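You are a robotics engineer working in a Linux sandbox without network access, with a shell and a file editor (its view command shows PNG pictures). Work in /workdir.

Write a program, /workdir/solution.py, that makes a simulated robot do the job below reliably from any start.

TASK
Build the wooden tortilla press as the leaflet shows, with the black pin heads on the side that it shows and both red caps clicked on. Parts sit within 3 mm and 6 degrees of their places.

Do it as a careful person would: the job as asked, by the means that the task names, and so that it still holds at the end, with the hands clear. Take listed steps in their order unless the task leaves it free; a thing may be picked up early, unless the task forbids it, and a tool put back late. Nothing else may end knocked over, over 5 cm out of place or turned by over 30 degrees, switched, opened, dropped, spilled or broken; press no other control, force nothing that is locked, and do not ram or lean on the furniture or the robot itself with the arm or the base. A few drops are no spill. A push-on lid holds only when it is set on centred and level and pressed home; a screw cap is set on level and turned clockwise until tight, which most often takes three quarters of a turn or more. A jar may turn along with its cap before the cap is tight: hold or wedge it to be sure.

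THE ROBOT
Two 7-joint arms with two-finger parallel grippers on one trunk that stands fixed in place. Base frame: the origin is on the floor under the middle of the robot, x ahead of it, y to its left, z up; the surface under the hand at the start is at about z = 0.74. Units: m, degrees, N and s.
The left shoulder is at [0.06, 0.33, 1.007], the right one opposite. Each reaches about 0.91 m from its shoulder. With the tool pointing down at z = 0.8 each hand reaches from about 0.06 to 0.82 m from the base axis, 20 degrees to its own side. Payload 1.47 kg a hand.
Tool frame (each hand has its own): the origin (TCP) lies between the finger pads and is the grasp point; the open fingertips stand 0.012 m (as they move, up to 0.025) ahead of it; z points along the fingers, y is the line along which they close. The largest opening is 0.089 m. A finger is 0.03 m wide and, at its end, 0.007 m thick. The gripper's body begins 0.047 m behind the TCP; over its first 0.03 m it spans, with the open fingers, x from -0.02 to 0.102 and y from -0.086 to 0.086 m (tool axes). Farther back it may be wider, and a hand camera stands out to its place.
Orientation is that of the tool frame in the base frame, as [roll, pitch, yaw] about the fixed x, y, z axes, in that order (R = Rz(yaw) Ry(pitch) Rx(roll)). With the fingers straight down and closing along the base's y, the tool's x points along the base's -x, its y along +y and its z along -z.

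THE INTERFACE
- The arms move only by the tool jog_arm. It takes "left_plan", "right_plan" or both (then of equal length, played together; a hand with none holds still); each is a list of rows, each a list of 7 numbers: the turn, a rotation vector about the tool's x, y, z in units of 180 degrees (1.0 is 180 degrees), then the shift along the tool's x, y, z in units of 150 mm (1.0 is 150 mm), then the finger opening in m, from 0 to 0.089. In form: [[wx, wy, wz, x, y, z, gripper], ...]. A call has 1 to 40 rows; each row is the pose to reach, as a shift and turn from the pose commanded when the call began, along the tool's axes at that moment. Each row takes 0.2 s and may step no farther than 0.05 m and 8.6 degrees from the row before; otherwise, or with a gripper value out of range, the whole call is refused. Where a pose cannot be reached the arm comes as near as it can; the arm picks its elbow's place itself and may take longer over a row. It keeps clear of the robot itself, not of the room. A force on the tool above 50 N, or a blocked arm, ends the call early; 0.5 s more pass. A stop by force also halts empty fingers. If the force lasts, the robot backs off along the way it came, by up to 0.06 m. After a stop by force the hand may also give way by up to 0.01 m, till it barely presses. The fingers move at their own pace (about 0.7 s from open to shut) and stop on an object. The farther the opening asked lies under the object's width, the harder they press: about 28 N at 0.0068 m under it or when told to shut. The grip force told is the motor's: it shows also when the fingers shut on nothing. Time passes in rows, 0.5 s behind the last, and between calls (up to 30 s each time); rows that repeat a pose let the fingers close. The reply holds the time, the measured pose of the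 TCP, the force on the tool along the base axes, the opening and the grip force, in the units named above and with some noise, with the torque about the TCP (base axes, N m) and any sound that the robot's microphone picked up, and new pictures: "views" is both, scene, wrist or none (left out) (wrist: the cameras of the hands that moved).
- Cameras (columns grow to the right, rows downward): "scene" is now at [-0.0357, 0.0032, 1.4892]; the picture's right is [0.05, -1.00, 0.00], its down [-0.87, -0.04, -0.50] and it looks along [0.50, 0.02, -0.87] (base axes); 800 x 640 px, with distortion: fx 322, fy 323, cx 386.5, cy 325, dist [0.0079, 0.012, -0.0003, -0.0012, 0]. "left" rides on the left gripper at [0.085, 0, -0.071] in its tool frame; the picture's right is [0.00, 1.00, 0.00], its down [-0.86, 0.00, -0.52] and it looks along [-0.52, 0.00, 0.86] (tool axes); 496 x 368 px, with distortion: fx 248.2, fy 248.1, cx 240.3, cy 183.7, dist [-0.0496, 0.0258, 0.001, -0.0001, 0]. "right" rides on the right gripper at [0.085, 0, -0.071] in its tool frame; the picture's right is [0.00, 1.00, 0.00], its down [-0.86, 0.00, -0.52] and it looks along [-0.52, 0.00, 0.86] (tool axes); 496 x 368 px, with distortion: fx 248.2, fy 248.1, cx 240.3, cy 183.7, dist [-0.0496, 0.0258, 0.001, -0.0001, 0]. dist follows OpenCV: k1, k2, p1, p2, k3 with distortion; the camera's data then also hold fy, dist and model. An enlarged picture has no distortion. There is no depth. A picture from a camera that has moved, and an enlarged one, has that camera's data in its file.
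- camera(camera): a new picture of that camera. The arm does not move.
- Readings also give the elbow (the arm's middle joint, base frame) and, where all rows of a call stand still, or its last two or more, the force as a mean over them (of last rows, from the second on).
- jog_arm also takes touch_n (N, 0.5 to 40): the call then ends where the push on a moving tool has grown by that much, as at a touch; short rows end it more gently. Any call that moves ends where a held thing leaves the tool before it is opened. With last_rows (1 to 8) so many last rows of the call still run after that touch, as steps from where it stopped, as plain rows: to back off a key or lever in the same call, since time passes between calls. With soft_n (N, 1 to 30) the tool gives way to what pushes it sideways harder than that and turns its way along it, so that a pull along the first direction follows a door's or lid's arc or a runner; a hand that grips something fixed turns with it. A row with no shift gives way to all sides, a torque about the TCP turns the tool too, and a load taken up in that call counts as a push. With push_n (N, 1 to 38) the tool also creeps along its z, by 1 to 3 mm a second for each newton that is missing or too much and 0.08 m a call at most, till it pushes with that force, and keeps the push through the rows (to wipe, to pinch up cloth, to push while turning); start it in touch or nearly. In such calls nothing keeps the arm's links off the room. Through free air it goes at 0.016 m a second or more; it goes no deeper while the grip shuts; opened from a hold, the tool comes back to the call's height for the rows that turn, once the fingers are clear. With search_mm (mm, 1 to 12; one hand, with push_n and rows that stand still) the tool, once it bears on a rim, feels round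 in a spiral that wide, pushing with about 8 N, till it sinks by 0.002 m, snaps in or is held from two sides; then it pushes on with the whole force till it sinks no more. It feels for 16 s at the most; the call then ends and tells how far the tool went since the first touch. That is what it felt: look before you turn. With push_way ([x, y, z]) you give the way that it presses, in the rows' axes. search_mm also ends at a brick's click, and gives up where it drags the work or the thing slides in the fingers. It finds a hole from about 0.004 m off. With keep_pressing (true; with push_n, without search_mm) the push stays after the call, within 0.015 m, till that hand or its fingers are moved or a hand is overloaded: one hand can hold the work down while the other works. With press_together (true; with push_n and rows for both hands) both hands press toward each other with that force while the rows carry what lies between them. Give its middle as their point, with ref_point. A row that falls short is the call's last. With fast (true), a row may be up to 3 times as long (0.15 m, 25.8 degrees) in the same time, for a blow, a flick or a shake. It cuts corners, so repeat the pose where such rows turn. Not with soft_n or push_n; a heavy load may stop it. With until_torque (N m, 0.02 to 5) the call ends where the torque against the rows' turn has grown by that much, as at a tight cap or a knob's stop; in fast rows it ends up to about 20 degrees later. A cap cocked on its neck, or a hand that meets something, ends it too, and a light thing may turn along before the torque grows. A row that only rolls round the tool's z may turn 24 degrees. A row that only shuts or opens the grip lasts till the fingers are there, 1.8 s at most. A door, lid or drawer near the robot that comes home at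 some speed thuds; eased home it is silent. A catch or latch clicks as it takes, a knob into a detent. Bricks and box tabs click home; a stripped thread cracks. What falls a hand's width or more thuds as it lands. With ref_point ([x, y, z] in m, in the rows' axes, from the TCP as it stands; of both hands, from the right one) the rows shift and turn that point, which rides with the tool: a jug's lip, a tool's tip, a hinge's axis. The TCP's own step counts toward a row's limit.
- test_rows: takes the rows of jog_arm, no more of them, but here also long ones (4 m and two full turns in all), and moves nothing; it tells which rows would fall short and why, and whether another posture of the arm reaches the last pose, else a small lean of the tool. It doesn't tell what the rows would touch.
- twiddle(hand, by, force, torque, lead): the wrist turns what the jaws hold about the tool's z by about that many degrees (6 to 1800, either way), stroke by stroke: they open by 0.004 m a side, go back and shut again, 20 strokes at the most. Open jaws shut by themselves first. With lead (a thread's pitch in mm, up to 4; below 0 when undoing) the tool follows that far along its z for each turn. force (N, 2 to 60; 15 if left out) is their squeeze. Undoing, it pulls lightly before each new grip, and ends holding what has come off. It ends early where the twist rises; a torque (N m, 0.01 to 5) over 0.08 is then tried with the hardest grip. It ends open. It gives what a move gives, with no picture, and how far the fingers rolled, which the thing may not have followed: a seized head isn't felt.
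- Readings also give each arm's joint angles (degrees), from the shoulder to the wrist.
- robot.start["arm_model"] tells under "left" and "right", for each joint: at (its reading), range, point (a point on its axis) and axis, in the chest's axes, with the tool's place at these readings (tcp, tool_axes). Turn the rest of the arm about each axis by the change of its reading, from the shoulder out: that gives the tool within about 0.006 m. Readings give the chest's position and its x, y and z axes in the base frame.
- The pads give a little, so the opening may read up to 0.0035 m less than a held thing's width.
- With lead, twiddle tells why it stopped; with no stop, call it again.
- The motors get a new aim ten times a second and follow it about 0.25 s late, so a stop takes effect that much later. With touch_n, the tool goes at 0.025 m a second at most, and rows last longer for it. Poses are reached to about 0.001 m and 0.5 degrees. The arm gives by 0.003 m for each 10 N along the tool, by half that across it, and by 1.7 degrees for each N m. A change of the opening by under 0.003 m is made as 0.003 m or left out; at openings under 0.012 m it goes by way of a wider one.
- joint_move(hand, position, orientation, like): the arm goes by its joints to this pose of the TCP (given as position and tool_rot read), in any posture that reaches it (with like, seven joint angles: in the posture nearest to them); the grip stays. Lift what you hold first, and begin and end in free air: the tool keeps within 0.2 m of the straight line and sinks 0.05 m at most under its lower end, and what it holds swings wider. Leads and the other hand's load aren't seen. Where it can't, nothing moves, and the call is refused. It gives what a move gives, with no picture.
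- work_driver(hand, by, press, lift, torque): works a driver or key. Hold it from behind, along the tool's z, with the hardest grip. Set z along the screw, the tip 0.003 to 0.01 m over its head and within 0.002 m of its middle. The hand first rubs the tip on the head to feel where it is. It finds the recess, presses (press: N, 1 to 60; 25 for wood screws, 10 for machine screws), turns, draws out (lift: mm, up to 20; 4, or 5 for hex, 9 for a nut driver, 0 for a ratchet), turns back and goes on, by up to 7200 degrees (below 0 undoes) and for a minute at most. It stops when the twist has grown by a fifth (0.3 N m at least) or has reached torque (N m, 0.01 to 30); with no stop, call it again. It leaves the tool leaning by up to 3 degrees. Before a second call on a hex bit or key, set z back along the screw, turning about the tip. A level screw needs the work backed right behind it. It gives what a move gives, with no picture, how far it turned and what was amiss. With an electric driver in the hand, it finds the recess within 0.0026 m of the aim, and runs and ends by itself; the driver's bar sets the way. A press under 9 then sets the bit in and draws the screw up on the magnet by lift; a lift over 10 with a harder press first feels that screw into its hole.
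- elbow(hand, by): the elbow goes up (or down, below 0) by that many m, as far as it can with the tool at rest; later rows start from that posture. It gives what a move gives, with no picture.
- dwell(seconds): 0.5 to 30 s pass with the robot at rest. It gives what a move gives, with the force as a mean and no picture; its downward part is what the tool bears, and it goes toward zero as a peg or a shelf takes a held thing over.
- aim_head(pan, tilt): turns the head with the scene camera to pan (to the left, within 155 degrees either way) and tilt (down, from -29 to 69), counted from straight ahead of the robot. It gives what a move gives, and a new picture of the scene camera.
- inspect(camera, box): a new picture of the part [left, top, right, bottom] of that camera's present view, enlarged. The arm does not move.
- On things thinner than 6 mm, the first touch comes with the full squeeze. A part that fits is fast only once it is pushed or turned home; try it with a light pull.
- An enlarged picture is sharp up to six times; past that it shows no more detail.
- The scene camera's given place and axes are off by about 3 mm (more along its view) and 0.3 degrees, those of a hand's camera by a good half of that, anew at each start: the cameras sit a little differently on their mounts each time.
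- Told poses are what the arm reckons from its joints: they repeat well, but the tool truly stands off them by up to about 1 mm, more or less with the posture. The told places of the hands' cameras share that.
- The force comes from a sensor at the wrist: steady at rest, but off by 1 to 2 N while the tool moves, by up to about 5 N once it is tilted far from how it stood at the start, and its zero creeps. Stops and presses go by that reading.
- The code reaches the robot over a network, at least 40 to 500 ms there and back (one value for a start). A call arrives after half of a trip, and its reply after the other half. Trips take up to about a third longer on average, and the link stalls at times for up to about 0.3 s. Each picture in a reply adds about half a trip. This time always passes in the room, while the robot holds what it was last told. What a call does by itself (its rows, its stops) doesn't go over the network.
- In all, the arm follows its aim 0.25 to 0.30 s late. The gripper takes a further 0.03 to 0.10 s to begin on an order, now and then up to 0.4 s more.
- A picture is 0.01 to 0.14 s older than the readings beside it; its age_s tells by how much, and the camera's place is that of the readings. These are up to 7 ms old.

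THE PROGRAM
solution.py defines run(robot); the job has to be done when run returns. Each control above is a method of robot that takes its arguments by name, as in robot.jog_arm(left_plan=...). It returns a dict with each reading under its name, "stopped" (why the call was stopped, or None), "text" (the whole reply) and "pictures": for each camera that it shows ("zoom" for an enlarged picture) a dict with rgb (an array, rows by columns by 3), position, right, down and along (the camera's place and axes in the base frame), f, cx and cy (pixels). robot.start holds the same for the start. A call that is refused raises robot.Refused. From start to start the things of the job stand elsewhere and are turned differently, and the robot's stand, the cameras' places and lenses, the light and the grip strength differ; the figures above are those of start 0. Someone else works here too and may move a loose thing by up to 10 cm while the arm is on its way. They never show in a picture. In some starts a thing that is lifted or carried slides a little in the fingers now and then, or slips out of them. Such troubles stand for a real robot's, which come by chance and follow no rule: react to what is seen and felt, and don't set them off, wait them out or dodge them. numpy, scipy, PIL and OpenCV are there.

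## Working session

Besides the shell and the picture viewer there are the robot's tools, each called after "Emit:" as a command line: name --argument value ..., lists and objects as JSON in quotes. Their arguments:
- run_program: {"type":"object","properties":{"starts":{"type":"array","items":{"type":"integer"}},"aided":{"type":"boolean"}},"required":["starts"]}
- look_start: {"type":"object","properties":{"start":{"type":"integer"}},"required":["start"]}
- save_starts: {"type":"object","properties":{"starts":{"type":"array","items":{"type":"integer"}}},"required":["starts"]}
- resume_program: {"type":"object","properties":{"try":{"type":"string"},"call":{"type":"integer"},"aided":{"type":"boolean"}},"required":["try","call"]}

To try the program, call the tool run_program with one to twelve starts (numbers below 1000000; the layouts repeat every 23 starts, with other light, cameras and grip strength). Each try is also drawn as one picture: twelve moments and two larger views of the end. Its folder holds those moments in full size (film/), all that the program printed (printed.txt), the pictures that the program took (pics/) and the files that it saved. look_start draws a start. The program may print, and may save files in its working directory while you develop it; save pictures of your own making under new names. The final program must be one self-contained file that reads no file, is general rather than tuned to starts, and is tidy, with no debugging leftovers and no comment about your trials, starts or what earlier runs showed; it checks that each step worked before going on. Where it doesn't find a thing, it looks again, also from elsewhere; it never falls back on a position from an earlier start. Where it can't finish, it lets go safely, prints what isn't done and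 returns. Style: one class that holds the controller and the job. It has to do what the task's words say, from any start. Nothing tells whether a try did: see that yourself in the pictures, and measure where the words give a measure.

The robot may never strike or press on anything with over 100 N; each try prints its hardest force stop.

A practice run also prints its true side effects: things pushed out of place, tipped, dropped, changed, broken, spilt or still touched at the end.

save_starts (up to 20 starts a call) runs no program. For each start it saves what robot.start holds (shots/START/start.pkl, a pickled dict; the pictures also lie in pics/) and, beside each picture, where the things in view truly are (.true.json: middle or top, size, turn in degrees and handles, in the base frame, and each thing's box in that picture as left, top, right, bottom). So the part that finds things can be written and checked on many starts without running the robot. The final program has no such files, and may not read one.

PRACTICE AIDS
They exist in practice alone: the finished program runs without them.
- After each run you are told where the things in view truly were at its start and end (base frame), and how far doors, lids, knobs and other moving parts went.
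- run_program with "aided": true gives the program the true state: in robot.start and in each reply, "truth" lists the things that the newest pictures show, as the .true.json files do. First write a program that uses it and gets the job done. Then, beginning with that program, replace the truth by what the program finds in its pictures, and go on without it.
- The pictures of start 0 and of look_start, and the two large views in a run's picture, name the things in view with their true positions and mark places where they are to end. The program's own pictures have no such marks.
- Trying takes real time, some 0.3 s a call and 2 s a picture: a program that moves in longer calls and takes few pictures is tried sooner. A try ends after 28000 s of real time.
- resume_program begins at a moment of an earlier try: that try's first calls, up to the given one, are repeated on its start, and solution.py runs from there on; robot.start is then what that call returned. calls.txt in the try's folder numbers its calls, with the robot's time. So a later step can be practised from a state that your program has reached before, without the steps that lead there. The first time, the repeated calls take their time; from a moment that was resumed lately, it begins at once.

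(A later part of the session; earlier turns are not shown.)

```bash
cd /workdir/dev; cat sight.py motion.py
```

```text
# ---------------------------------------------------------------- pictures

# For each colour: log(R/G) and log(B/G), counted from the table's, and how much these vary.
TINTS = np.array([(0, 0, 0.05, 0.06), (0.34, -0.29, 0.06, 0.11), (0.54, -0.18, 0.07, 0.10),
                  (1.0, 0.08, 0.19, 0.10), (0.13, 0.07, 0.10, 0.10), (0.18, 0.03, 0.05, 0.06),
                  (-0.55, -0.12, 0.15, 0.10)])


# What a pixel that looks like a colour (column) says for a thing of a colour (row) being there.
EVIDENCE = np.float32([(1, 0, 0, 0, 0, 0, 0),
                       (-1.3, 1, -0.7, -1, -0.5, 0.1, -1),
                       (-1.3, -0.5, 1, 0, -0.5, -0.2, 0),
                       (-1.3, -1, -0.3, 1, -0.5, -0.5, -1),
                       (-1, -1, -1, -1, 1, 0.3, -1),
                       (-1.3, -0.1, -0.1, 0, 0.5, 1, 0),
                       (-1, -1, -1, -1, 0, -0.5, 1),
                       (-1.3, 0.5, 0.2, 0.3, 0.8, 1, 0.3)])


def tints(rgb):
    """log(R/G), log(B/G) and log(G) of each pixel."""
    logs = np.log(cv2.GaussianBlur(rgb.astype(np.float32), (0, 0), 1.0) + 4)
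    return logs[..., [0, 2, 1]] - logs[..., 1:2] * np.float32([1, 1, 0])


def colour_shares(rgb, table):
    """How likely each pixel is to be of each colour, given the tints of the table."""
    tint = tints(rgb)
    glare = np.clip((cv2.blur(rgb, (3, 3)).max(-1, keepdims=True) - 205.0) / 50, 0, 1) ** 2
    shade = (tint[..., 2] - table[2])
    noise = 2.0 * np.exp(-tint[..., 2:])
    odds = []
    for colour, (*mean, spread_a, spread_b) in enumerate(TINTS):
        sigma = np.hypot([spread_a, spread_b], noise)
        miss = (tint[..., :2] - (mean + table[:2]) * (1 - 0.55 * glare)) / sigma
        odds.append((1 + (miss ** 2).sum(-1) / 6) ** -4 / np.sqrt(sigma.prod(-1)))
    dark = 1 / (1 + np.exp(np.clip((shade + 0.7) / 0.12, -30, 30)))
    odds[DARK] *= 2 * dark
    odds[GREEN] *= 1 - 0.7 * dark
    odds = np.array(odds, np.float32)
    return odds / (odds.sum(0) + 0.02)


def pixel_grid(view):
    rows, columns = view.light.shape[:2]
    return np.stack(np.meshgrid(np.arange(columns), np.arange(rows)), -1).astype(float)


def on_plane(view, pixels, height):
    """Where the pixels' rays meet a level plane."""
    ways = rays(view, pixels)
    steps = (height - view.pose[2, 3]) / np.minimum(ways[..., 2], -1e-3)
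    return view.pose[:3, 3] + ways * steps[..., None]


def corners(poses, halves):
    return carry(poses, np.array(list(itertools.product((-1, 1), repeat=3))) * halves[:, None])


def paint(view, things, margin):
    """Draws the things' boxes into the view's maps of depth and of explained colours."""
    size = view.depth.shape[::-1]
    for thing in things:
        poses, halves = solids([thing])
        halves = halves + margin
        for k, points in enumerate(corners(poses, halves)):
            pixels, depths = project(view, points)
            if depths.max() < 0.01:
                continue
            low, high = (np.clip(p, 0, size).astype(int) for p in (pixels.min(0), pixels.max(0) + 2))
            part = np.s_[low[1]:high[1], low[0]:high[0]]
            eye, ways = view.pose[:3, 3], view.ways[part]
            hits = ray_entries(eye, eye + ways.reshape(-1, 3), poses[k:k + 1], halves[k:k + 1])
            hits = np.where(hits > 0, hits, np.inf).reshape(ways.shape[:2])
            view.depth[part] = np.minimum(view.depth[part], hits + 4 * margin)
            if thing.kind in ("arm", "leaflet"):
                view.open[:, *part] &= hits == np.inf
            else:
                view.open[thing.shape.colours[k], *part] &= hits == np.inf


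def colour_match(views, shape, poses, samples=60):
    """For each pose of a shape: how much of its colours it would explain less what speaks against
    it, and how much of it is in sight; both in mm² over all views."""
    pick = slice(None, None, len(shape.skin) // samples // 2 * 2 + 1)
    points = carry(poses, shape.skin[pick])
    normals = shape.normal[pick] @ np.swapaxes(poses[:, :3, :3], 1, 2)
    area = shape.area[pick] * shape.area.sum() / shape.area[pick].sum()
    score, seen = np.zeros((2, len(poses)))
    for view in views:
        pixels, depth = project(view, points)
        u, v = np.moveaxis(np.rint(np.clip(pixels, -1, 9999)).astype(int), -1, 0)
        rows, columns = view.depth.shape
        inside = (u >= 0) & (u < columns) & (v >= 0) & (v < rows)
        u, v = u * inside, v * inside
        facing = np.maximum((unit(view.pose[:3, 3] - points) * normals).sum(-1), 0)
        weight = area * facing * (inside & (depth < view.depth[v, u]))
        score += (weight * view.evidence[shape.colour[pick], v, u]).sum(1)
        seen += weight.sum(1)
    return score, seen


def edge_lines(view, thing, blockers, most=260):
    """The thing's edge points that the view shows: their places, their pixels, the way across the
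    edge in the picture (outward at an outline), and the colour inside."""
    shape, eye = thing.shape, view.pose[:3, 3]
    toward = unit(carry(inverse(thing.pose), eye[None]) - shape.edge)
    a, b = (toward * shape.side_a).sum(1), (toward * shape.side_b).sum(1)
    outline = (a > 0) != (b > 0)
    points = carry(thing.pose, shape.edge)
    pixels, depth = project(view, points)
    size = np.array(view.light.shape[1::-1])
    keep = (outline | shape.crease & (np.minimum(a, b) > 0.12)) & (depth > 0.03)
    keep = np.flatnonzero(keep & ((pixels > 4) & (pixels < size - 5)).all(1))
    own = ray_entries(eye, points[keep], thing.pose @ shape.poses, shape.halves)
    own[shape.edge_of[keep], np.arange(len(keep))] = np.inf
    entries = np.vstack([own, ray_entries(eye, points[keep], *blockers)])
    keep = keep[~((entries > 0) & (entries < 1 - 1.5 * MM / depth[keep])).any(0)]
    keep = keep[::len(keep) // most + 1]

    def in_picture(ways):
        return project(view, points[keep] + MM * ways[keep] @ thing.pose[:3, :3].T)[0] - pixels[keep]

    along = unit(in_picture(shape.along))
    across = along[:, ::-1] * [1, -1]
    across *= np.where((across * in_picture(shape.side_a + shape.side_b)).sum(1) < 0, -1, 1)[:, None]
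    return Record(view=view, thing=thing, points=points[keep], pixels=pixels[keep], across=across,
                  along=along, depth=depth[keep], outline=outline[keep],
                  colour=shape.colours[shape.edge_of[keep]])


STEPS = np.arange(-32, 33)


def edge_profiles(lines, step):
    """Along each line across an edge: how likely each step is the edge, and its exact place."""
    view = lines.view
    spots = (lines.pixels[:, None, None] + step * STEPS[:, None, None] * lines.across[:, None, None]
             + np.arange(-3, 4, 1.5)[:, None] * lines.along[:, None, None]).astype(np.float32)
    flat = spots.reshape(len(spots), -1, 2)
    light = cv2.remap(cv2.GaussianBlur(view.light, (0, 0), 0.4 + 0.4 * step), flat, None,
                      cv2.INTER_LINEAR, borderMode=cv2.BORDER_REPLICATE)
    slope = length(np.gradient(light.reshape(*spots.shape[:3], 3).mean(2), axis=1))
    before, after = np.roll(slope, 1, 1), np.roll(slope, -1, 1)
    places = STEPS + np.clip((after - before) / np.maximum(4 * slope - 2 * before - 2 * after, 1e-9),
                             -0.5, 0.5)
    floor = np.maximum(3 * np.median(slope, 1, keepdims=True), 0.025)
    strength = (slope >= np.maximum(before, after)) * slope ** 2 / (slope ** 2 + floor ** 2)
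    u, v = np.clip(np.rint(spots[:, :, 2]), 0, np.array(view.light.shape[1::-1]) - 1).astype(int).T
    share = np.clip(view.says[lines.colour, v, u].T, 0, 1)
    inside, outside = np.roll(share, 3, 1), np.roll(share, -3, 1)
    agree = np.where(lines.outline[:, None], inside, np.maximum(inside, outside))
    strength[:, [0, -1]] = 0
    return strength * (0.4 + 0.6 * np.sqrt(agree)), places * step


def freedom(members, pose, mm, degrees):
    """Things or views that may have moved together, by about so much in the axes of the pose."""
    sigma = np.concatenate([np.broadcast_to(mm, 3) * MM, np.radians(np.broadcast_to(degrees, 3))])
    return Record(members=members, pose=pose.copy(), sigma=sigma, done=np.zeros(6))


def fit_edges(views, freedoms, others, random):
    """Moves things and views within their freedoms till the things' edges lie on the pictures'.
    Each moved thing gets its support, the share of its edge points found, and their number."""
    things = list({id(m): m for f in freedoms for m in f.members if hasattr(m, "shape")}.values())
    for thing in things:
        thing.support = thing.shown = 0
    for reach in (1.0, 0.25, 0.0):
        sets = []
        for view, thing in itertools.product(views, things):
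            rest = [t for t in things + others if t is not thing and not (
                t.kind == "rest" and thing.kind == "pin")]
            lines = edge_lines(view, thing, solids(rest + view.arms))
            if len(lines.points) < 3:
                continue
            rate = lines.across @ view.pose[:3, :2].T * view.f
            rate -= ((lines.pixels - view.centre) * lines.across).sum(1)[:, None] * view.pose[:3, 2]
            rate /= lines.depth[:, None]
            lines.rates = np.hstack([
                (any(m is thing for m in f.members) - any(m is view for m in f.members)) * f.sigma
                * np.hstack([rate @ f.pose[:3, :3],
                             np.cross(lines.points - f.pose[:3, 3], rate) @ f.pose[:3, :3]])
                for f in freedoms])
            step = max(1.0, reach * np.percentile(length(lines.rates), 80) / 12)
            lines.strength, lines.places = edge_profiles(lines, step)
            lines.step = np.full(len(rate), step)
            lines.blur = np.hypot(0.7 * step, 0.3 * MM * view.f / lines.depth)
            sets.append(lines)
        if not sets:
            return
        rates, strength, places, steps, blur = (np.concatenate([getattr(s, name) for s in sets])
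                                                for name in ("rates", "strength", "places", "step", "blur"))
        done = np.concatenate([f.done for f in freedoms])
        move = np.zeros(len(done))
        for scale, k in itertools.product((reach, reach / 3) if reach else (), range(len(freedoms))):
            own = np.s_[6 * k:6 * k + 6]
            rows = np.flatnonzero(rates[:, own].any(1))
            rows = rows[::len(rows) // 500 + 1]
            if not len(rows):
                continue
            width = max(1.0, 0.22 * scale * np.median(length(rates[rows, own]) / steps[rows]))
            wide = (strength[rows, None] * np.exp(-0.5 * ((STEPS[:, None] - STEPS) / width) ** 2)).max(2)
            trials = np.tile(move, (1200, 1))
            trials[1:, own] += scale * 1.2 * random.standard_normal((1199, 6))
            cells = np.clip(np.rint(trials @ rates[rows].T / steps[rows]), -32, 32).astype(int) + 32
            found = wide[np.arange(len(rows)), cells].sum(1) / max(len(rows), 60)
            move = trials[np.argmax(found - 0.006 * ((trials + done) ** 2).sum(1))]
        every = np.arange(len(rates))
        for slack in (2.5, 2.0, 1.5, 1.2, 1.0, 1.0):
            miss = (places - (rates @ move)[:, None]) / blur[:, None]
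            fitting = strength * np.exp(-0.5 * (miss / slack / 1.5) ** 2)
            best = fitting.argmax(1)
            weighted = rates.T * fitting[every, best] / blur ** 2 / 6
            move = np.linalg.solve(weighted @ rates + np.eye(len(move)),
                                   weighted @ places[every, best] - done)
        for f, step in zip(freedoms, move.reshape(-1, 6)):
            change = f.pose @ nudge(step * f.sigma) @ inverse(f.pose)
            f.done, f.pose = f.done + step, change @ f.pose
            for member in f.members:
                member.pose = change @ member.pose
    owner = np.concatenate([[id(s.thing)] * len(s.points) for s in sets])
    for thing in things:
        found = fitting[every, best][owner == id(thing)]
        thing.shown, thing.support = len(found), found.sum() / max(len(found), 1)


def lie(kind, *turns):
    """A way to lie: the turns, with the middle of the shape's first piece over the origin."""
    pose = np.linalg.multi_dot([np.eye(4), np.eye(4), *turns])
    return pose @ shift(*-SHAPES[kind].poses[0, :3, 3])


LIES = {kind: [lie(kind)] for kind in SHAPES}
for post_kind in ("short post", "tall post"):
    LIES[post_kind] += [lie(post_kind, turn(X, 90)), lie(post_kind, turn(Y, 90))]
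LIES["pin"] = [lie("pin", turn(Y, 90)), lie("pin", turn(Y, 95))]
LIES["cap"] += [lie("cap", turn(Y, 90)), lie("cap", turn(Y, 180))]
LOOSE_THINGS = [["lid"], ["block"], ["lever"], ["rest"], ["pin"] * 2,
                ["short post", "tall post"] * 2, ["cap"] * 2]
# How far (mm, degrees; in its own axes) a part may sit from its place in the press.
PLAY = {"short post": ((0.4, 0.4, 0.15), (0.6, 0.6, 1)), "tall post": ((0.4, 0.4, 0.15), (0.6, 0.6, 1)),
        "lid": ((1, 0.8, 0.15), (0.1, 0.1, 0.6)), "lever": ((1, 0.8, 0.3), (0.2, 0.2, 0.6)),
        "pin": ((0.4, 0.4, 2), (0.5, 0.5, 0.01)), "cap": ((0.5, 0.5, 1), (1, 1, 0.01))}


# Boxes round the arm's links (x, y, z ranges) in the frames that PressBuilder.link_boxes sets up.
LINKS = np.array([((-60, 105), (-85, 85), (60, 350)), ((-55, 130), (-85, 85), (-55, 170)),
                  ((-55, 55), (-75, 75), (-190, 50)), ((-50, 125), (-55, 55), (-55, 50)),
                  ((31, 121), (-45, 45), (50, 97))]) * MM
DOWN = turn(Y, 180)


class PressBuilder:
    """The controller and the job."""

    def __init__(self, robot):
        self.robot = robot
        self.state = robot.start
        self.random = np.random.default_rng(0)
        self.things = []
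        self.steps = leaflet_steps()
        self.seats = [seat for step in self.steps for seat in step]
        self.table = self.board = self.heights = None
        self.failures = {}
        self.exits = {h: [] for h in HANDS}
        self.opening = {h: min(0.089, self.state[h + "_width"]) for h in HANDS}
        self.load = dict.fromkeys(HANDS)
        self.arms = {h: self.read_arm(robot.start["arm_model"][h]) for h in HANDS}
        self.lenses = {name: dict(p) for name, p in robot.start["pictures"].items()}
        self.mounts = {h: inverse(self.tool(h)) @ self.camera_pose(self.lenses[h]) for h in HANDS}
        self.camera_errors = {name: np.eye(4) for name in self.lenses}
        self.table_tints, self.calibrated = {}, set()

    # ------------------------------------------------------------ readings

    def tool(self, hand):
        pose = shift(*self.state[hand + "_position"])
        pose[:3, :3] = Rotation.from_euler("xyz", self.state[hand + "_tool_rot"], True).as_matrix()
        return pose

    def joints(self, hand):
        return np.radians(self.state[hand + "_joint angles"])

    def force(self, hand):
        return np.array(self.state[hand + "_wrist_force"])

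    def width(self, hand):
        return self.state[hand + "_width"]

    @staticmethod
    def need(condition, trouble):
        if not condition:
            raise RuntimeError(trouble)

    def take_in(self, reply):
< truncated lines 299-306 >
...y["stopped"]

    # ------------------------------------------------------------ arm model

    def read_arm(self, model):
        chest = frame(self.state["chest position"], *np.array(self.state["chest axes"])[1:])
        axes = unit(np.array(model["axis"]) @ chest[:3, :3].T)
        tool = shift(*model["tcp"])
        tool[:3, :3] = Rotation.from_matrix(np.array(model["tool_axes"]).T).as_matrix()
        return Record(at=np.radians(model["at"]), limits=np.radians(model["range"]), axes=axes,
                      points=carry(chest, np.array(model["point"])), tool=chest @ tool,
                      spins=np.cross(np.eye(3), axes[:, None]))

    def chain(self, hand, joints):
        """For rows of joint angles: the tool's pose and each joint's point and axis."""
        arm = self.arms[hand]
        change = (joints - arm.at)[..., None, None]
        turns = np.eye(3) + np.sin(change) * arm.spins + (1 - np.cos(change)) * arm.spins @ arm.spins
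        link = np.tile(np.eye(4), (len(joints), 1, 1))
        points, axes = np.empty((2, len(joints), 7, 3))
        for j in range(7):
            points[:, j] = link[:, :3, :3] @ arm.points[j] + link[:, :3, 3]
            axes[:, j] = link[:, :3, :3] @ arm.axes[j]
            link[:, :3, :3] = link[:, :3, :3] @ turns[:, j]
            link[:, :3, 3] = points[:, j] - link[:, :3, :3] @ arm.points[j]
        return link @ arm.tool, points, axes

    def solve(self, hand, poses, swivel=0.0, seeds=None):
        """Joint angles for tool poses with the third joint fixed, and the strain of each posture
        (inf where the pose is out of reach)."""
        arm = self.arms[hand]
        if seeds is None:
            way = poses[:, :3, 3] - 0.25 * poses[:, :3, 2] - arm.points[0]
            joints = np.tile([0, 0.2, swivel, 1.7, 0, 1.6, 0], (len(poses), 1))
            joints[:, 0] = np.arctan2(way[:, 1], way[:, 0]) * arm.axes[0, 2] - swivel
        else:
            joints = seeds.copy()
        low, high = arm.limits.T + [[0.1], [-0.1]]
        low[[3, 5]], high[3] = np.radians([36, 25]), np.radians(168)
        miss, busy = np.ones(len(poses)), np.arange(len(poses))
        for count in range(40):
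            tools, points, axes = self.chain(hand, joints[busy])
            twist = poses[busy, :3, :3] @ np.swapaxes(tools[:, :3, :3], 1, 2)
            if count == 0:
                local = np.swapaxes(tools[:, :3, :3], 1, 2) @ poses[:, :3, :3]
                roll = np.arctan2(local[:, 1, 0] - local[:, 0, 1], local[:, 0, 0] + local[:, 1, 1])
                joints[:, 6] += roll * (axes[:, 6] * tools[:, :3, 2]).sum(1)
                continue
            error = np.hstack([(poses[busy] - tools)[:, :3, 3],
                               0.3 * Rotation.from_matrix(twist).as_rotvec()])
            rates = np.concatenate([np.cross(axes, tools[:, None, :3, 3] - points), 0.3 * axes], 2)
            rates[:, 2] = 0
            gram = np.swapaxes(rates, 1, 2) @ rates + 1e-4 * np.eye(6)
            step = (rates @ np.linalg.solve(gram, error[..., None]))[..., 0]
            joints[busy] += step / np.maximum(1, np.abs(step).max(1, keepdims=True) / 0.4)
            joints[:, :6] = np.clip(joints[:, :6], low[:6], high[:6])
            miss[busy] = length(error)
            busy = busy[miss[busy] > 2e-4]
            if not len(busy):
                break
        if seeds is None:
            joints[:, 6] = (joints[:, 6] + np.pi) % (2 * np.pi) - np.pi
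        degrees = np.degrees(joints)
        near_end = [(65 - degrees[:, 3]) / 15, (degrees[:, 3] - 150) / 12, (45 - degrees[:, 5]) / 15,
                    (degrees[:, 5] - 155) / 15, (np.abs(degrees[:, 6]) - 160) / 8,
                    (np.abs(degrees[:, 4]) - 60) / 45]
        strain = (np.maximum(near_end, 0) ** 2).sum(0) + np.abs(joints[:, 2])
        return joints, np.where((miss < 1e-3) & (np.abs(joints[:, 6]) < high[6]), strain, np.inf)

    def link_boxes(self, hand, joints):
        tools, points, axes = self.chain(hand, joints)

        def link(origin, z, toward):
            return frame(origin, unit(np.cross(z, toward - origin)), z)

        along = axes[:, 4] * np.sign((axes[:, 4] * (points[:, 4] - points[:, 3])).sum(1))[:, None]
        wrist = link(points[:, 5], tools[:, :3, 2], points[:, 6])
        links = np.stack([link(points[:, 1], unit(points[:, 2] - points[:, 1]), points[:, 3]),
                          link(points[:, 3], along, points[:, 4]),
                          frame(points[:, 5], axes[:, 5], along), wrist, wrist], 1)
        poses, halves = box_set(LINKS)
        return links @ poses, halves

    def body(self, hand):
        """The arm with its gripper as it stands, as a thing."""
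        links, link_halves = self.link_boxes(hand, self.joints(hand)[None])
        poses, halves = box_set(hand_boxes(self.width(hand)))
        return Record(kind="arm", pose=np.eye(4), hand=hand, shape=Record(
            poses=np.concatenate([self.tool(hand) @ poses, links[0]]),
            halves=np.concatenate([halves, link_halves])))

    # ------------------------------------------------------------ room to move

    def obstacles(self, hand, without=()):
        """The boxes that a hand has to keep off, grown by a margin that suits each."""
        other = HANDS[hand == "left"]
        margins = {"leaflet": 12 * MM, "arm": 6 * MM}
        things = [t for t in self.things if t is not self.load[hand]
                  and not any(t is w for w in without)] + [self.body(other)]
        poses, halves = solids(things)
        halves = halves + np.concatenate(
            [np.full(len(t.shape.halves), margins.get(t.kind, 1.5 * MM)) for t in things])[:, None]
        right, left = (-0.75, 0.75) if self.table is None else self.table.sides + [-0.1, 0.1]
        x, y = self.arms[other].points[0, :2]
        room = [((-1, 2), (-2, 2), (0, TABLE)), ((-1, 2), (left, 2), (0, 3)),
                ((-1, 2), (-2, right), (0, 3)), ((-0.2, 0.07), (-0.07, 0.07), (0, 1.6)),
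                ((x - 0.08, x + 0.08), (y - 0.1, y + 0.1), (0, 1.09))]
        if not self.things:
            room.append(((0.2, 1), (-1, 1), (0, 1.015)))
        room_poses, room_halves = box_set(np.array(room))
        return np.concatenate([poses, room_poses]), np.concatenate([halves, room_halves])

    def hand_room(self, hand, tools, opening, obstacles):
        """The gap round the gripper at these tool poses, less a margin behind the fingertips."""
        poses, halves = box_set(hand_boxes(opening))
        halves[4:] += 3 * MM
        x, y = self.arms[hand].points[0, :2]
        column = box_set(np.array([((x - 0.08, x + 0.08), (y - 0.09, y + 0.09), (0, 1.09))]))
        return clearance(tools[:, None] @ poses, halves,
                         *[np.concatenate(pair) for pair in zip(obstacles, column)])

    def arm_room(self, hand, joints, obstacles):
        return clearance(*self.link_boxes(hand, joints), *obstacles) - 5 * MM

    def path_room(self, hand, joints, obstacles):
        tools = self.chain(hand, joints)[0]
        room = np.minimum(self.hand_room(hand, tools, self.opening[hand], obstacles),
                          self.arm_room(hand, joints, obstacles))
        part = self.load[hand]
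        if part:
            poses = tools[:, None] @ part.in_hand @ part.shape.poses
            room = np.minimum(room, clearance(poses, part.shape.halves, *obstacles))
        return room

    def route(self, hand, goal):
        """Postures that lead to the goal in straight joint moves through free air, or None."""
        start, obstacles = self.joints(hand), self.obstacles(hand)
        ends = self.path_room(hand, np.array([start, goal]), obstacles)
        wanted = min(0.02, ends.min() - 2 * MM)

        def lifted(joints):
            lifts = [joints + np.radians([0, -up, 0, fold, 0, up - fold, 0]) for up, fold in
                     ((8, 0), (16, 0), (26, 0), (38, 0), (30, 25), (50, 0), (50, 35), (70, 50))]
            limits = self.arms[hand].limits
            return [np.clip(q, limits[:, 0] + 0.1, np.minimum(limits[:, 1] - 0.1, 3)) for q in lifts]

        verdicts = {}

        def free(a, b):
            key = a.tobytes() + b.tobytes()
            if key not in verdicts:
                count = int(np.abs((b - a) * [1, 1, 1, 1, 0.6, 0.6, 0.3]).max() / 0.03) + 2
                verdicts[key] = self.path_room(hand, np.linspace(a, b, count), obstacles).min()
            return verdicts[key] >= wanted

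        firsts, lasts = lifted(start), lifted(goal)
        ways = [[]] + [[v] for v in firsts + lasts + lifted((start + goal) / 2)]
        ways += [[v, w] for v in firsts for w in lasts]
        ways = [[start] + way + [goal] for way in ways]
        ways.sort(key=lambda way: length(np.diff(way, axis=0)[:, :6]).sum() + 0.1 * len(way))
        for way in ways:
            legs = list(zip(way, way[1:]))
            if all(free(*leg) for leg in [legs[0]] + legs[:0:-1]):
                return way[1:]
        return None

    # ------------------------------------------------------------ moves

    def swing(self, hand, goal):
        """One straight move of the joints, cut in two where the tool would swing wide."""
        start = self.joints(hand)
        tools = self.chain(hand, np.linspace(start, goal, 11))[0]
        path = tools[:, :3, 3]
        if (length(path - np.linspace(path[0], path[-1], 11)).max() > 0.12
                or path[:, 2].min() < path[[0, -1], 2].min() - 0.03):
            return self.swing(hand, (start + goal) / 2) and self.swing(hand, goal)
        angles = Rotation.from_matrix(tools[-1, :3, :3]).as_euler("xyz", True)
        try:
            return not self.take_in(self.robot.joint_move(
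                hand=hand, position=path[-1].tolist(), orientation=angles.tolist(),
                like=np.degrees(goal).tolist()))
        except self.robot.Refused:
            return False

    def travel(self, hand, goal):
        """Takes the arm to a posture through free air."""
        if np.abs(goal - self.joints(hand)).max() < 0.06:
            return not self.jog(hand, self.chain(hand, goal[None])[0][0])
        way = self.route(hand, goal)
        return way is not None and all(self.swing(hand, joints) for joints in way)

    def jog(self, hand, goal, step=0.02, rest=0, **options):
        """A straight move of the tool in rows of this length; returns why it stopped, or None."""
        while True:
            way = between(self.tool(hand), goal)
            count = int(np.ceil(max(length(way[:3]) / step, length(way[3:]) / 0.1, 1)))
            shares = (list(range(1, count + 1)) + [count] * rest)[:40]
            row = np.concatenate([way[3:] / np.pi, way[:3] / 0.15]) / count
            plan = [(row * k).tolist() + [self.opening[hand]] for k in shares]
            stopped = self.take_in(self.robot.jog_arm(**{hand + "_plan": plan}, **options))
            if stopped or count <= 40 or "out of reach" in self.state["text"]:
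                return stopped

    def set_fingers(self, hand, opening):
        self.opening[hand] = float(np.clip(opening, 0, 0.089))
        plan = [[0.0] * 6 + [self.opening[hand]]] * 2
        self.take_in(self.robot.jog_arm(**{hand + "_plan": plan}))

    def park(self, hand):
        side = np.sign(self.arms[hand].points[0, 1])
        pose = shift(0.29, 0.45 * side, 1.15) @ turn(Z, 90 * side) @ DOWN
        goal = self.solve(hand, pose[None])[0][0]
        return (length((pose - self.tool(hand))[:3, 3]) < 0.01 or self.travel(hand, goal)
                or self.tool(hand)[2, 3] > 1.05 and self.swing(hand, goal))

    def postures(self, hand, tools, opening, obstacles, offsets=()):
        """Joint angles and costs (inf where it can't be done) for working at these tool poses.
        The hand must also have room and reach at the offsets from them; the angles are those at
        the last offset."""
        stations = [np.zeros(3), *offsets]
        wrists = tools[:, :3, 3] - 0.247 * tools[:, :3, 2] - self.arms[hand].points[0]
        depth = (wrists * tools[:, :3, 2]).sum(1)
        aside = np.sqrt(np.maximum(length(wrists) ** 2 - depth ** 2, 0)) - 0.076
        costs = np.where(np.hypot(depth, aside) < 0.648, 0.0, np.inf)
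        for offset in stations:
            live = np.flatnonzero(costs < np.inf)
            room = self.hand_room(hand, shift(*offset) @ tools[live], opening, obstacles)
            tight = np.where(room > 0.8 * MM, np.maximum(1 - room / 0.008, 0) ** 2, np.inf)
            costs[live] = np.maximum(costs[live], tight)
        joints, strains = np.zeros((len(tools), 7)), np.full(len(tools), np.inf)
        for swivel in (0.0, 0.5, -0.5):
            live = np.flatnonzero((costs < np.inf) & (strains == np.inf))
            found, worst = None, np.zeros(len(live))
            for offset in stations[:1] + stations[1:][-1:]:
                if not len(live):
                    break
                found, strain = self.solve(hand, shift(*offset) @ tools[live], swivel, found)
                good = (strain < np.inf) & (self.arm_room(hand, found, obstacles) > 0)
                live, found, worst = live[good], found[good], np.maximum(worst, strain)[good]
            if len(live):
                joints[live], strains[live] = found, worst
        return joints, costs + strains

    def viewpoint(self, hand, target, sights, distances):
        """Brings a hand's camera to look at a point along one of the sights (the first is the
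        best), with nothing in between."""
        cameras, ranks = [], []
        for (rank, sight), (far, distance) in itertools.product(enumerate(sights),
                                                                enumerate(distances)):
            sight = unit(sight)
            base = frame(target - distance * sight, unit(np.cross(sight, [0.02, 1, 0.01])), sight)
            cameras += [base @ turn(Z, roll) for roll in range(0, 360, 30)]
            ranks += [0.2 * rank + 0.3 * far] * 12
        cameras = np.array(cameras)
        tools = cameras @ inverse(self.mounts[hand])
        joints, costs = self.postures(hand, tools, self.opening[hand], self.obstacles(hand))
        costs += ranks + 0.1 * np.abs(joints[:, 6] - self.joints(hand)[6])
        others = [self.body(HANDS[hand == "left"])] + [t for t in self.things if t.kind == "leaflet"]
        tries = 0
        for k in np.argsort(costs):
            if costs[k] == np.inf or tries == 4:
                break
            if ray_entries(cameras[k, :3, 3], target[None], *solids(others)).min() < 1:
                continue
            if self.path_room(hand, joints[k:k + 1], self.obstacles(hand))[0] < 0.015:
                continue
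            tries += 1
            if self.travel(hand, joints[k]):
                return True
        return False

    # ------------------------------------------------------------ pictures

    @staticmethod
    def camera_pose(picture):
        along = unit(picture["along"])
        return frame(picture["position"], unit(np.cross(along, picture["right"])), along)
```

```bash
cd /workdir/dev; cat vision.py plan.py
```

```text
    def shoot(self, camera, points=None, margin=0.02):
        """A view of the points with a margin round them, or of all that the camera sees."""
        lens = self.lenses[camera]
        size = np.array(lens["rgb"].shape[1::-1])
        low, high = 0 * size, size
        if points is not None:
            pose = self.tool(camera) @ self.mounts[camera] if camera in HANDS else self.camera_pose(lens)
            pixels, depths = project(Record(pose=pose, f=lens["f"], centre=[lens["cx"], lens["cy"]]), points)
            reach = margin * lens["f"] / np.maximum(depths, 0.06)[:, None]
            low = np.clip((pixels - reach).min(0), 0, 0.8 * size)
            high = np.clip((pixels + reach).max(0), low + 0.2 * size, size)
        reply = self.robot.inspect(camera=camera, box=[int(edge) for edge in (*low, *high)])
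        return self.make_view(camera, reply["pictures"]["zoom"])

    def make_view(self, camera, picture):
        pose = self.camera_pose(picture) @ self.camera_errors[camera]
        view = Record(camera=camera, pose=pose, f=picture["f"], rgb=picture["rgb"],
                      centre=np.array([picture["cx"], picture["cy"]]),
                      light=np.log(picture["rgb"].astype(np.float32) + 16),
                      arms=[self.body(hand) for hand in HANDS])
        if camera not in self.table_tints:
            tint = tints(view.rgb)[::4, ::4]
            rows, columns = np.indices(tint.shape[:2]) * 4
            x, y, _ = np.moveaxis(on_plane(view, np.stack([columns, rows], -1), TABLE), -1, 0)
            tint = tint[(x > 0.25) & (x < 0.85) & (np.abs(y) < 0.6)]
            tint = tint[tint[:, 2] > np.percentile(tint[:, 2], 25)]
            self.table_tints[camera] = np.median(tint[tint[:, 0] < np.percentile(tint[:, 0], 15) + 0.09], 0)
        view.says = np.tensordot(EVIDENCE, colour_shares(view.rgb, self.table_tints[camera]), 1)
        return view

    def calibrate(self, view):
        """Learns how a hand's camera sits on its mount from where it shows the open fingers."""
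        hand = view.camera
        tool = view.pose @ inverse(self.mounts[hand] @ self.camera_errors[hand])
        fingers = Record(kind="open fingers", shape=SHAPES["open fingers"], pose=tool.copy())
        view.arms = []
        fit_edges([view], [freedom([fingers], tool, 2, 0.01)], [], self.random)
        if fingers.support > 0.35:
            self.camera_errors[hand] = (inverse(tool @ self.mounts[hand]) @ tool
                                        @ inverse(fingers.pose) @ view.pose)
        return fingers.support > 0.35

    def find_table(self, view):
        green = cv2.morphologyEx(np.uint8(view.says[GREEN] > 0.5), cv2.MORPH_OPEN, np.ones((7, 7)))
        _, labels, stats, _ = cv2.connectedComponentsWithStats(green)
        sizes = stats[:, cv2.CC_STAT_AREA] * (np.arange(len(stats)) > 0)
        points = on_plane(view, pixel_grid(view)[(sizes > 0.25 * sizes.max())[labels]], TABLE)
        middle, size, angle = cv2.minAreaRect(points[:, :2].astype(np.float32))
        pose = shift(*middle, TABLE) @ turn(Z, angle)
        self.table = Record(pose=pose, half=np.array(size) / 2,
                            sides=np.array([points[:, 1].min(), points[:, 1].max()]))

    def inside_table(self, points):
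        """How far points lie within the table's edges."""
        local = carry(inverse(self.table.pose), points)
        return (self.table.half - np.abs(local[..., :2])).min(-1)

    # ------------------------------------------------------------ finding things

    def weigh(self, view):
        """What each pixel says for or against a new thing of each colour."""
        view.evidence = np.where(view.open, view.says, np.minimum(view.says, 0))
        view.evidence[:, ~view.on_table] *= 0.15

    def settle(self, kind, lie, spots, bare=False):
        """Poses of a thing that lies a certain way at spots (x, y, turn), on what is there."""
        shape = SHAPES[kind]
        poses = frame(spots * [1, 1, 0], np.stack([-np.sin(spots[:, 2]), np.cos(spots[:, 2]),
                                                   0 * spots[:, 2]], -1), Z) @ lie
        under = shape.skin[carry(lie, shape.normal)[:, 2] - lie[2, 3] < -0.8]
        points = carry(poses, under[::len(under) // 30 + 1])
        cells = np.clip(np.rint((points[..., :2] + 1.2) / 0.004).astype(int), 0, 599)
        ground = TABLE if bare else self.heights[cells[..., 1], cells[..., 0]]
        poses[:, 2, 3] += (ground - points[..., 2]).max(1)
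        return poses

    def guesses(self, views, kind, lie, count=3):
        """The likeliest few poses for a thing of this kind that lies this way."""
        shape = SHAPES[kind]
        colour, size = shape.colours[0], shape.halves.max()
        anchor = carry(lie, shape.poses[0, None, :3, 3])[0]
        low = carry(lie, shape.skin)[:, 2].min()
        seeds = []
        for view in views:
            pixels = np.argwhere(view.evidence[colour] * view.on_table > 0.4)[:, ::-1]
            if len(pixels):
                heights = TABLE + anchor[2] - low + self.random.choice([0, 0, 0.025], 500)
                seeds.append(on_plane(view, self.random.choice(pixels, 500), heights))
        if not seeds:
            return []
        spots = np.vstack(seeds)
        spots[:, 2] = self.random.uniform(0, 2 * np.pi, len(spots))
        for scale in (0.3, 0.2, 0.12, 0.07, 0.04, 0):
            poses = self.settle(kind, lie, spots)
            scores = colour_match(views, shape, poses, 150 if scale < 0.1 else 60)[0]
            scores[self.inside_table(poses[:, :3, 3]) < 0] = -np.inf
            best = []
            while len(best) < 2 * count and scores.max() > -np.inf:
                best.append(scores.argmax())
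                apart = spots - spots[best[-1]]
                scores[(length(apart[:, :2]) < 0.5 * size) & (np.cos(apart[:, 2]) > 0.85)] = -np.inf
            steps = self.random.standard_normal((len(best), 70, 3)) * [size, size, 1.5] * scale
            steps[:, 0] = 0
            spots = (spots[best][:, None] + steps).reshape(-1, 3)
        return [Record(kind=kind, shape=shape, pose=poses[k]) for k in best[:count]]

    def lying_freedom(self, thing, mm, degrees, tilt=0.4):
        middle = carry(thing.pose, thing.shape.poses[0, None, :3, 3])[0]
        return freedom([thing], shift(*middle), (mm, mm, 2.5 * tilt), (tilt, tilt, degrees))

    def rate(self, views, things):
        for thing in things:
            score, seen = colour_match(views, thing.shape, thing.pose[None], 999)
            thing.score, thing.seen = score[0], seen[0]
        return sorted((t for t in things if t.score > 0.15 * t.seen), key=lambda t: -t.score)

    def adopt(self, views, thing):
        """Takes a thing into the picture of the table."""
        self.things.append(thing)
        for view in views:
            paint(view, [thing], 2.5 * MM)
            self.weigh(view)
        if thing.kind != "leaflet":
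            for points in corners(*solids([thing])):
                top = points[:, 2].max() - (5 * MM if thing.kind == "rest" else 0)
                cells = cv2.convexHull(np.rint((points[:, :2] + 1.2) / 0.004).astype(np.int32))
                foot = cv2.fillConvexPoly(np.zeros(self.heights.shape, np.float32), cells, top)
                self.heights = np.maximum(self.heights, cv2.erode(foot, np.ones((3, 3))))

    def find(self, views, kinds):
        """Finds things of these kinds, the clearest first, and returns the kinds that are left."""
        kinds = list(kinds)
        while kinds:
            found = self.rate(views, [guess for kind in sorted(set(kinds)) for lie in LIES[kind]
                                      for guess in self.guesses(views, kind, lie)])
            found = [t for t in found[:6] if t.score > 0.7 * found[0].score]
            for thing in found:
                size = thing.shape.halves.max()
                fit_edges(views, [self.lying_freedom(thing, 3 + 30 * size, min(12, 1 + 0.25 / size))],
                          self.things, self.random)
            found = [t for t in self.rate(views, found) if t.support > 0.3]
            if not found:
                break
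            thing = max(found, key=lambda t: t.score * (0.1 + t.support) * (5 + t.pose[2, 2]))
            self.adopt(views, thing)
            kinds.remove(thing.kind)
        return kinds

    def explain(self, views):
        """Works out afresh what is where, and returns the kinds that are not to be seen."""
        self.things, self.heights = [], np.full((600, 600), TABLE)
        for view in views:
            pixels = pixel_grid(view)
            view.ways, view.depth = rays(view, pixels), np.full(pixels.shape[:2], np.inf)
            view.on_table = self.inside_table(on_plane(view, pixels, TABLE)) > 0.004
            view.open = np.ones(view.says.shape, bool)
            paint(view, view.arms, 0)
            self.weigh(view)
        missing = self.find(views, ["leaflet"]) + self.find(views, ["board"])
        if "board" not in missing:
            board = self.things[-1]
            if self.board and board.pose[:3, 0] @ self.board.pose[:3, 0] < 0:
                board.pose = board.pose @ turn(Z, 180)
            self.board = board
            if self.seated():
                self.measure_press(views, 5, 2)
            for seat in self.seated():
                self.adopt(views, seat.part)
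        known = [seat.kind for seat in self.seated()] + [p.kind for p in self.load.values() if p]
        for kinds in map(list, LOOSE_THINGS):
            for kind in known:
                if kind in kinds:
                    kinds.remove(kind)
            missing += self.find(views, kinds)
        return missing

    def align(self, scenes, close_views):
        """Learns the scene camera's error from the hands' views of the same things."""
        before = scenes[0].pose
        things = [t for t in self.things if t.kind != "leaflet"]
        rest = [t for t in self.things if t.kind == "leaflet"]
        fit_edges(close_views, [freedom(things + scenes, self.board.pose, (7, 7, 0.1), (0.01, 0.01, 0.4))],
                  rest, self.random)
        fit_edges(scenes + close_views, [self.lying_freedom(t, 2, 2, 0.2) for t in things]
                  + [freedom(scenes, scenes[0].pose, 3, 0.3)]
                  + [freedom([v], v.pose, 0.5, 0.15) for v in close_views], rest, self.random)
        self.camera_errors["scene"] = self.camera_errors["scene"] @ inverse(before) @ scenes[0].pose

    def overlook(self, x, y):
        """A hand's view down on this place, as a list, which is empty where neither hand gets one."""
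        for hand in HANDS if y > self.board.pose[1, 3] else HANDS[::-1]:
            sights = [(lean, 0, -1) for lean in (0, 0.2, 0.4, 0.7, -0.3)]
            if not self.load[hand] and self.viewpoint(hand, np.array([x, y, TABLE]), sights, (0.36, 0.3)):
                if hand not in self.calibrated:
                    pads = carry(self.tool(hand), np.array([(15, -53, 11), (-15, 53, -20)]) * MM)
                    if self.calibrate(self.shoot(hand, pads, 0.008)):
                        self.calibrated.add(hand)
                view = self.shoot(hand)
                self.need(self.park(hand), "the arm found no way back")
                return [view]
        return []

    def survey(self):
        """Finds everything, with the scene camera and from above with the hands' cameras."""
        for tilt in (53, 45, 62):
            self.take_in(self.robot.aim_head(pan=0, tilt=tilt))
            self.lenses["scene"] = self.state["pictures"]["scene"]
            self.find_table(self.shoot("scene"))
            x, y = self.table.pose[:2, 3]
            scenes = [self.shoot("scene", np.array([(x + a, y + b * side, TABLE) for a in (-0.33, 0.33)
                                                    for b in (0, 0.58)]), 0.03) for side in (1, -1)]
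            missing = self.explain(scenes)
            if "board" not in missing and "leaflet" not in missing:
                break
        else:
            raise RuntimeError("the board or the leaflet is not to be seen")
        middle = self.board.pose[:2, 3]
        views = self.overlook(*middle + [0, 0.25]) + self.overlook(*middle - [0, 0.25])
        self.align(scenes, views)
        places = [(x + a, y + b) for b in (0.12, -0.12, 0.42, -0.42) for a in (-0.17, 0.17)]
        while (missing := self.explain(scenes + views)) and places:
            views += self.overlook(*places.pop(0)) + self.overlook(*places.pop(0))
        self.need("board" not in missing and "leaflet" not in missing, "the board or the leaflet is lost")
        if not self.seated():
            pins = [t.pose[:3, 3] for t in self.things if t.kind in ("pin", "rest")]
            if pins and carry(inverse(self.board.pose), np.array(pins))[:, 1].mean() > 0:
                self.board.pose = self.board.pose @ turn(Z, 180)
        return scenes + views

    # ------------------------------------------------------------ measuring at close range

    def seated(self):
        return [seat for seat in self.seats if seat.part]

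    def others(self, *things):
        return [t for t in self.things if not any(t is u for u in things)]

    def measure_press(self, views, mm, degrees, more=(), doubtful=None):
        """Fits the board with the parts in it. These have a little play, the doubtful one more.
        Returns the share of the press's edge points that was found."""
        parts, plays = [self.board], []
        for seat in self.seated():
            seat.part.pose = self.board.pose @ seat.pose
            play = (2, 2) if seat is doubtful else PLAY[seat.kind]
            plays.append(freedom([seat.part], seat.part.pose, *play))
            parts.append(seat.part)
        whole = freedom(parts, self.board.pose, (mm, mm, 0.8), (0.12, 0.12, degrees))
        fit_edges(views, [whole, *plays, *more], self.others(*parts), self.random)
        return sum(p.support * p.shown for p in parts) / max(sum(p.shown for p in parts), 40)

    def grip_freedom(self, hand, mm, degrees):
        """A held part can slide and turn between the pads, but stays flat against them."""
        pads = self.tool(hand) @ shift(0, 0, 15 * MM)
        return freedom([self.load[hand]], pads, (mm, 0.25, mm), (0.25, degrees, 0.25))

    def measure_load(self, hand):
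        """Finds how the part sits in the fingers; it may have slid there."""
        part = self.load[hand]
        view = self.shoot(hand, corners(*solids([part])).reshape(-1, 3), 0.012)
        fits = []
        for mm, degrees, handicap in ((0.6, 0.6, 0), (3, 4, 0.04), (7, 10, 0.08)):
            part.pose = self.tool(hand) @ part.in_hand
            fit_edges([view], [self.grip_freedom(hand, mm, degrees)], [], self.random)
            fits.append(Record(merit=part.support - handicap, pose=part.pose))
        best = max(fits, key=lambda fit: fit.merit)
        if best.merit > 0.25:
            part.in_hand = inverse(self.tool(hand)) @ best.pose
        part.pose = self.tool(hand) @ part.in_hand
        self.note("load", part.kind, [round(f.merit, 2) for f in fits], between(inverse(part.grip), part.in_hand))

    def look_at_seat(self, hand, seat, mm, degrees, doubtful=None):
        """Measures the press round a seat with the camera of the hand that works there."""
        pose = self.board.pose @ seat.pose
        whole = seat.kind in ("lid", "lever")
        near = carry(pose, np.array([(0, 0, 24 * MM if "post" in seat.kind else 0)]))
        view = self.shoot(hand, None if whole else near, 0.055)
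        before = self.board.pose
        support = self.measure_press([view], mm, degrees, doubtful=doubtful)
        self.note("press", round(support, 2), between(before, self.board.pose), [(t.kind[:3], t.shown, round(t.support, 2)) for t in [self.board] + [s.part for s in self.seated()] if t.shown])
        if support < 0.3:
            self.board.pose = before
        return support >= 0.3

    def look_at_part(self, hand, part, mm, degrees):
        """Measures a loose part from close by; False if it isn't where it was."""
        view = self.shoot(hand, corners(*solids([part])).reshape(-1, 3), 0.012 + 3 * mm * MM)
        before = part.pose
        fit_edges([view], [self.lying_freedom(part, mm, degrees)], self.others(part), self.random)
        self.note("part", part.kind, round(part.support, 2), part.shown, between(before, part.pose))
        return part.shown > 10 and part.support > 0.4

    # ------------------------------------------------------------ planning

    def stances(self, hand, part, grips, poses, offsets, wanted=True, without=()):
        """For each wanted grip and each pose of the part: the cost of working there, the arm's
        joints at the last offset, and the best of the poses that are alike for this part."""
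        poses = np.array(poses)[:, None] @ LIKE_POSES[part.kind]
        tools = poses @ grips.poses[:, None, None]
        lean = np.degrees(np.arccos(np.clip(-tools[..., 2, 2], -1, 1)))
        costs, joints = np.full(lean.shape, np.inf), np.zeros(lean.shape + (7,))
        live = (lean < 68) & np.reshape(wanted, (-1, 1, 1))
        if live.any():
            joints[live], costs[live] = self.postures(
                hand, tools[live], grips.opening, self.obstacles(hand, [part, *without]), offsets)
        # The hand's camera measures best when it looks down at a slant.
        sight = tools[..., 2, :3] @ unit([-0.085, 0, 0.09])
        costs += 0.5 * (lean / 45) ** 2 + 2 * np.maximum(sight + 0.6, 0)
        grip, pose = np.indices(costs.shape[:2])
        best = costs.argmin(2)
        return Record(costs=costs[grip, pose, best], joints=joints[grip, pose, best],
                      poses=poses[pose, best])

    def way_in(self, seat):
        """Offsets from a seat, back along the way in and then up."""
        back = -self.board.pose[:3, :3] @ seat.way
        offsets = [back * s for s in np.linspace(0, seat.stroke, 4)[1:]]
        return np.array(offsets + [offsets[-1] + 0.04 * Z])

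    def hand_on_side(self, side):
        """The hand on the press's +y (the caps') or -y (the pin heads') side."""
        return HANDS[int(side * self.board.pose[1, 1] < 0)]

    def free_places(self, part, count):
        """Poses in which the part could be set down on the bare table."""
        spots = self.random.uniform([0.25, -0.55, 0], [0.8, 0.55, 2 * np.pi], (12 * count, 3))
        lies = LIES[part.kind]
        poses = np.concatenate([self.settle(part.kind, lies[k % len(lies) * (k % 2)], some, bare=True)
                                for k, some in enumerate(np.array_split(spots, 6))])
        room = clearance(poses[:, None] @ part.shape.poses, part.shape.halves, *solids(self.others(part)))
        edge = self.inside_table(poses[:, :3, 3]) - 1.5 * part.shape.halves.max()
        poses = poses[(room > 0.025) & (edge > 0.04)]
        return poses[self.random.permutation(len(poses))[:count]]

    def move(self, hand, part, grips, grip, take, put, place, seat=None):
        def stance(found, k):
            return Record(pose=found.poses[grip, k], joints=found.joints[grip, k])

        return Record(hand=hand, part=part, grip=grips.poses[grip], width=grips.width,
                      opening=grips.opening, take=stance(take, 0), put=stance(put, place), seat=seat,
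                      cost=grips.costs[grip] + take.costs[grip, 0] + put.costs[grip, place])

    def plan(self, step):
        """The next move for a step: a part straight to its seat or, where no one grip will do,
        to a place on the table from which a grip will."""
        seats = [seat for seat in step if not seat.part]
        kind = seats[0].kind
        parts = [t for t in self.others(*[seat.part for seat in self.seats]) if t.kind == kind]
        self.need(parts, f"no {kind} is to be seen")
        enders = [self.hand_on_side(1)] if kind == "cap" else HANDS
        goals = [self.board.pose @ seat.pose for seat in seats]
        options, moves = [], []
        for part, hand, grips in itertools.product(parts, HANDS, GRIPS[kind]):
            take = self.stances(hand, part, grips, [part.pose], LIFT)
            put = self.stances(hand, part, grips, goals, self.way_in(seats[0]), hand in enders)
            options.append(Record(part=part, hand=hand, grips=grips, take=take, put=put))
            moves += [self.move(hand, part, grips, g, take, put, k, seats[k])
                      for g, k in np.argwhere(take.costs + put.costs < np.inf)]
        for attempt in range(8):
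            if moves and min(m.cost for m in moves) < 4.5 + 2 * attempt:
                break
            for part in parts:
                moves += self.stopovers(part, [o for o in options if o.part is part])
        self.need(moves, f"no grip takes a {kind} to its place")
        return min(moves, key=lambda m: m.cost + self.failures.get(self.move_key(m), 0))

    def move_key(self, move):
        return move.part.kind, move.hand, move.grip.tobytes()

    def stopovers(self, part, options):
        """Moves to the table, each with the cost of going on from there added."""
        places = self.free_places(part, 12 if part.kind in ("cap", "pin") else 30)
        if not len(places):
            return []
        onward, moves = np.full(len(places), np.inf), []
        for option in options:
            takes, puts = option.take.costs[:, 0], option.put.costs.min(1)
            wanted = (takes < takes.min() + 1.5) | (puts < puts.min() + 1.5)
            option.there = self.stances(option.hand, part, option.grips, places, LIFT, wanted)
            onward = np.minimum(onward, (option.there.costs + (option.grips.costs + puts)[:, None]).min(0))
        for option in options:
            total = option.there.costs + onward + option.take.costs + option.grips.costs[:, None]
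            grip, place = np.unravel_index(total.argmin(), total.shape)
            if total[grip, place] < np.inf:
                moves.append(self.move(option.hand, part, option.grips, grip, option.take, option.there, place))
                moves[-1].cost = total[grip, place] + 1
        return moves
```

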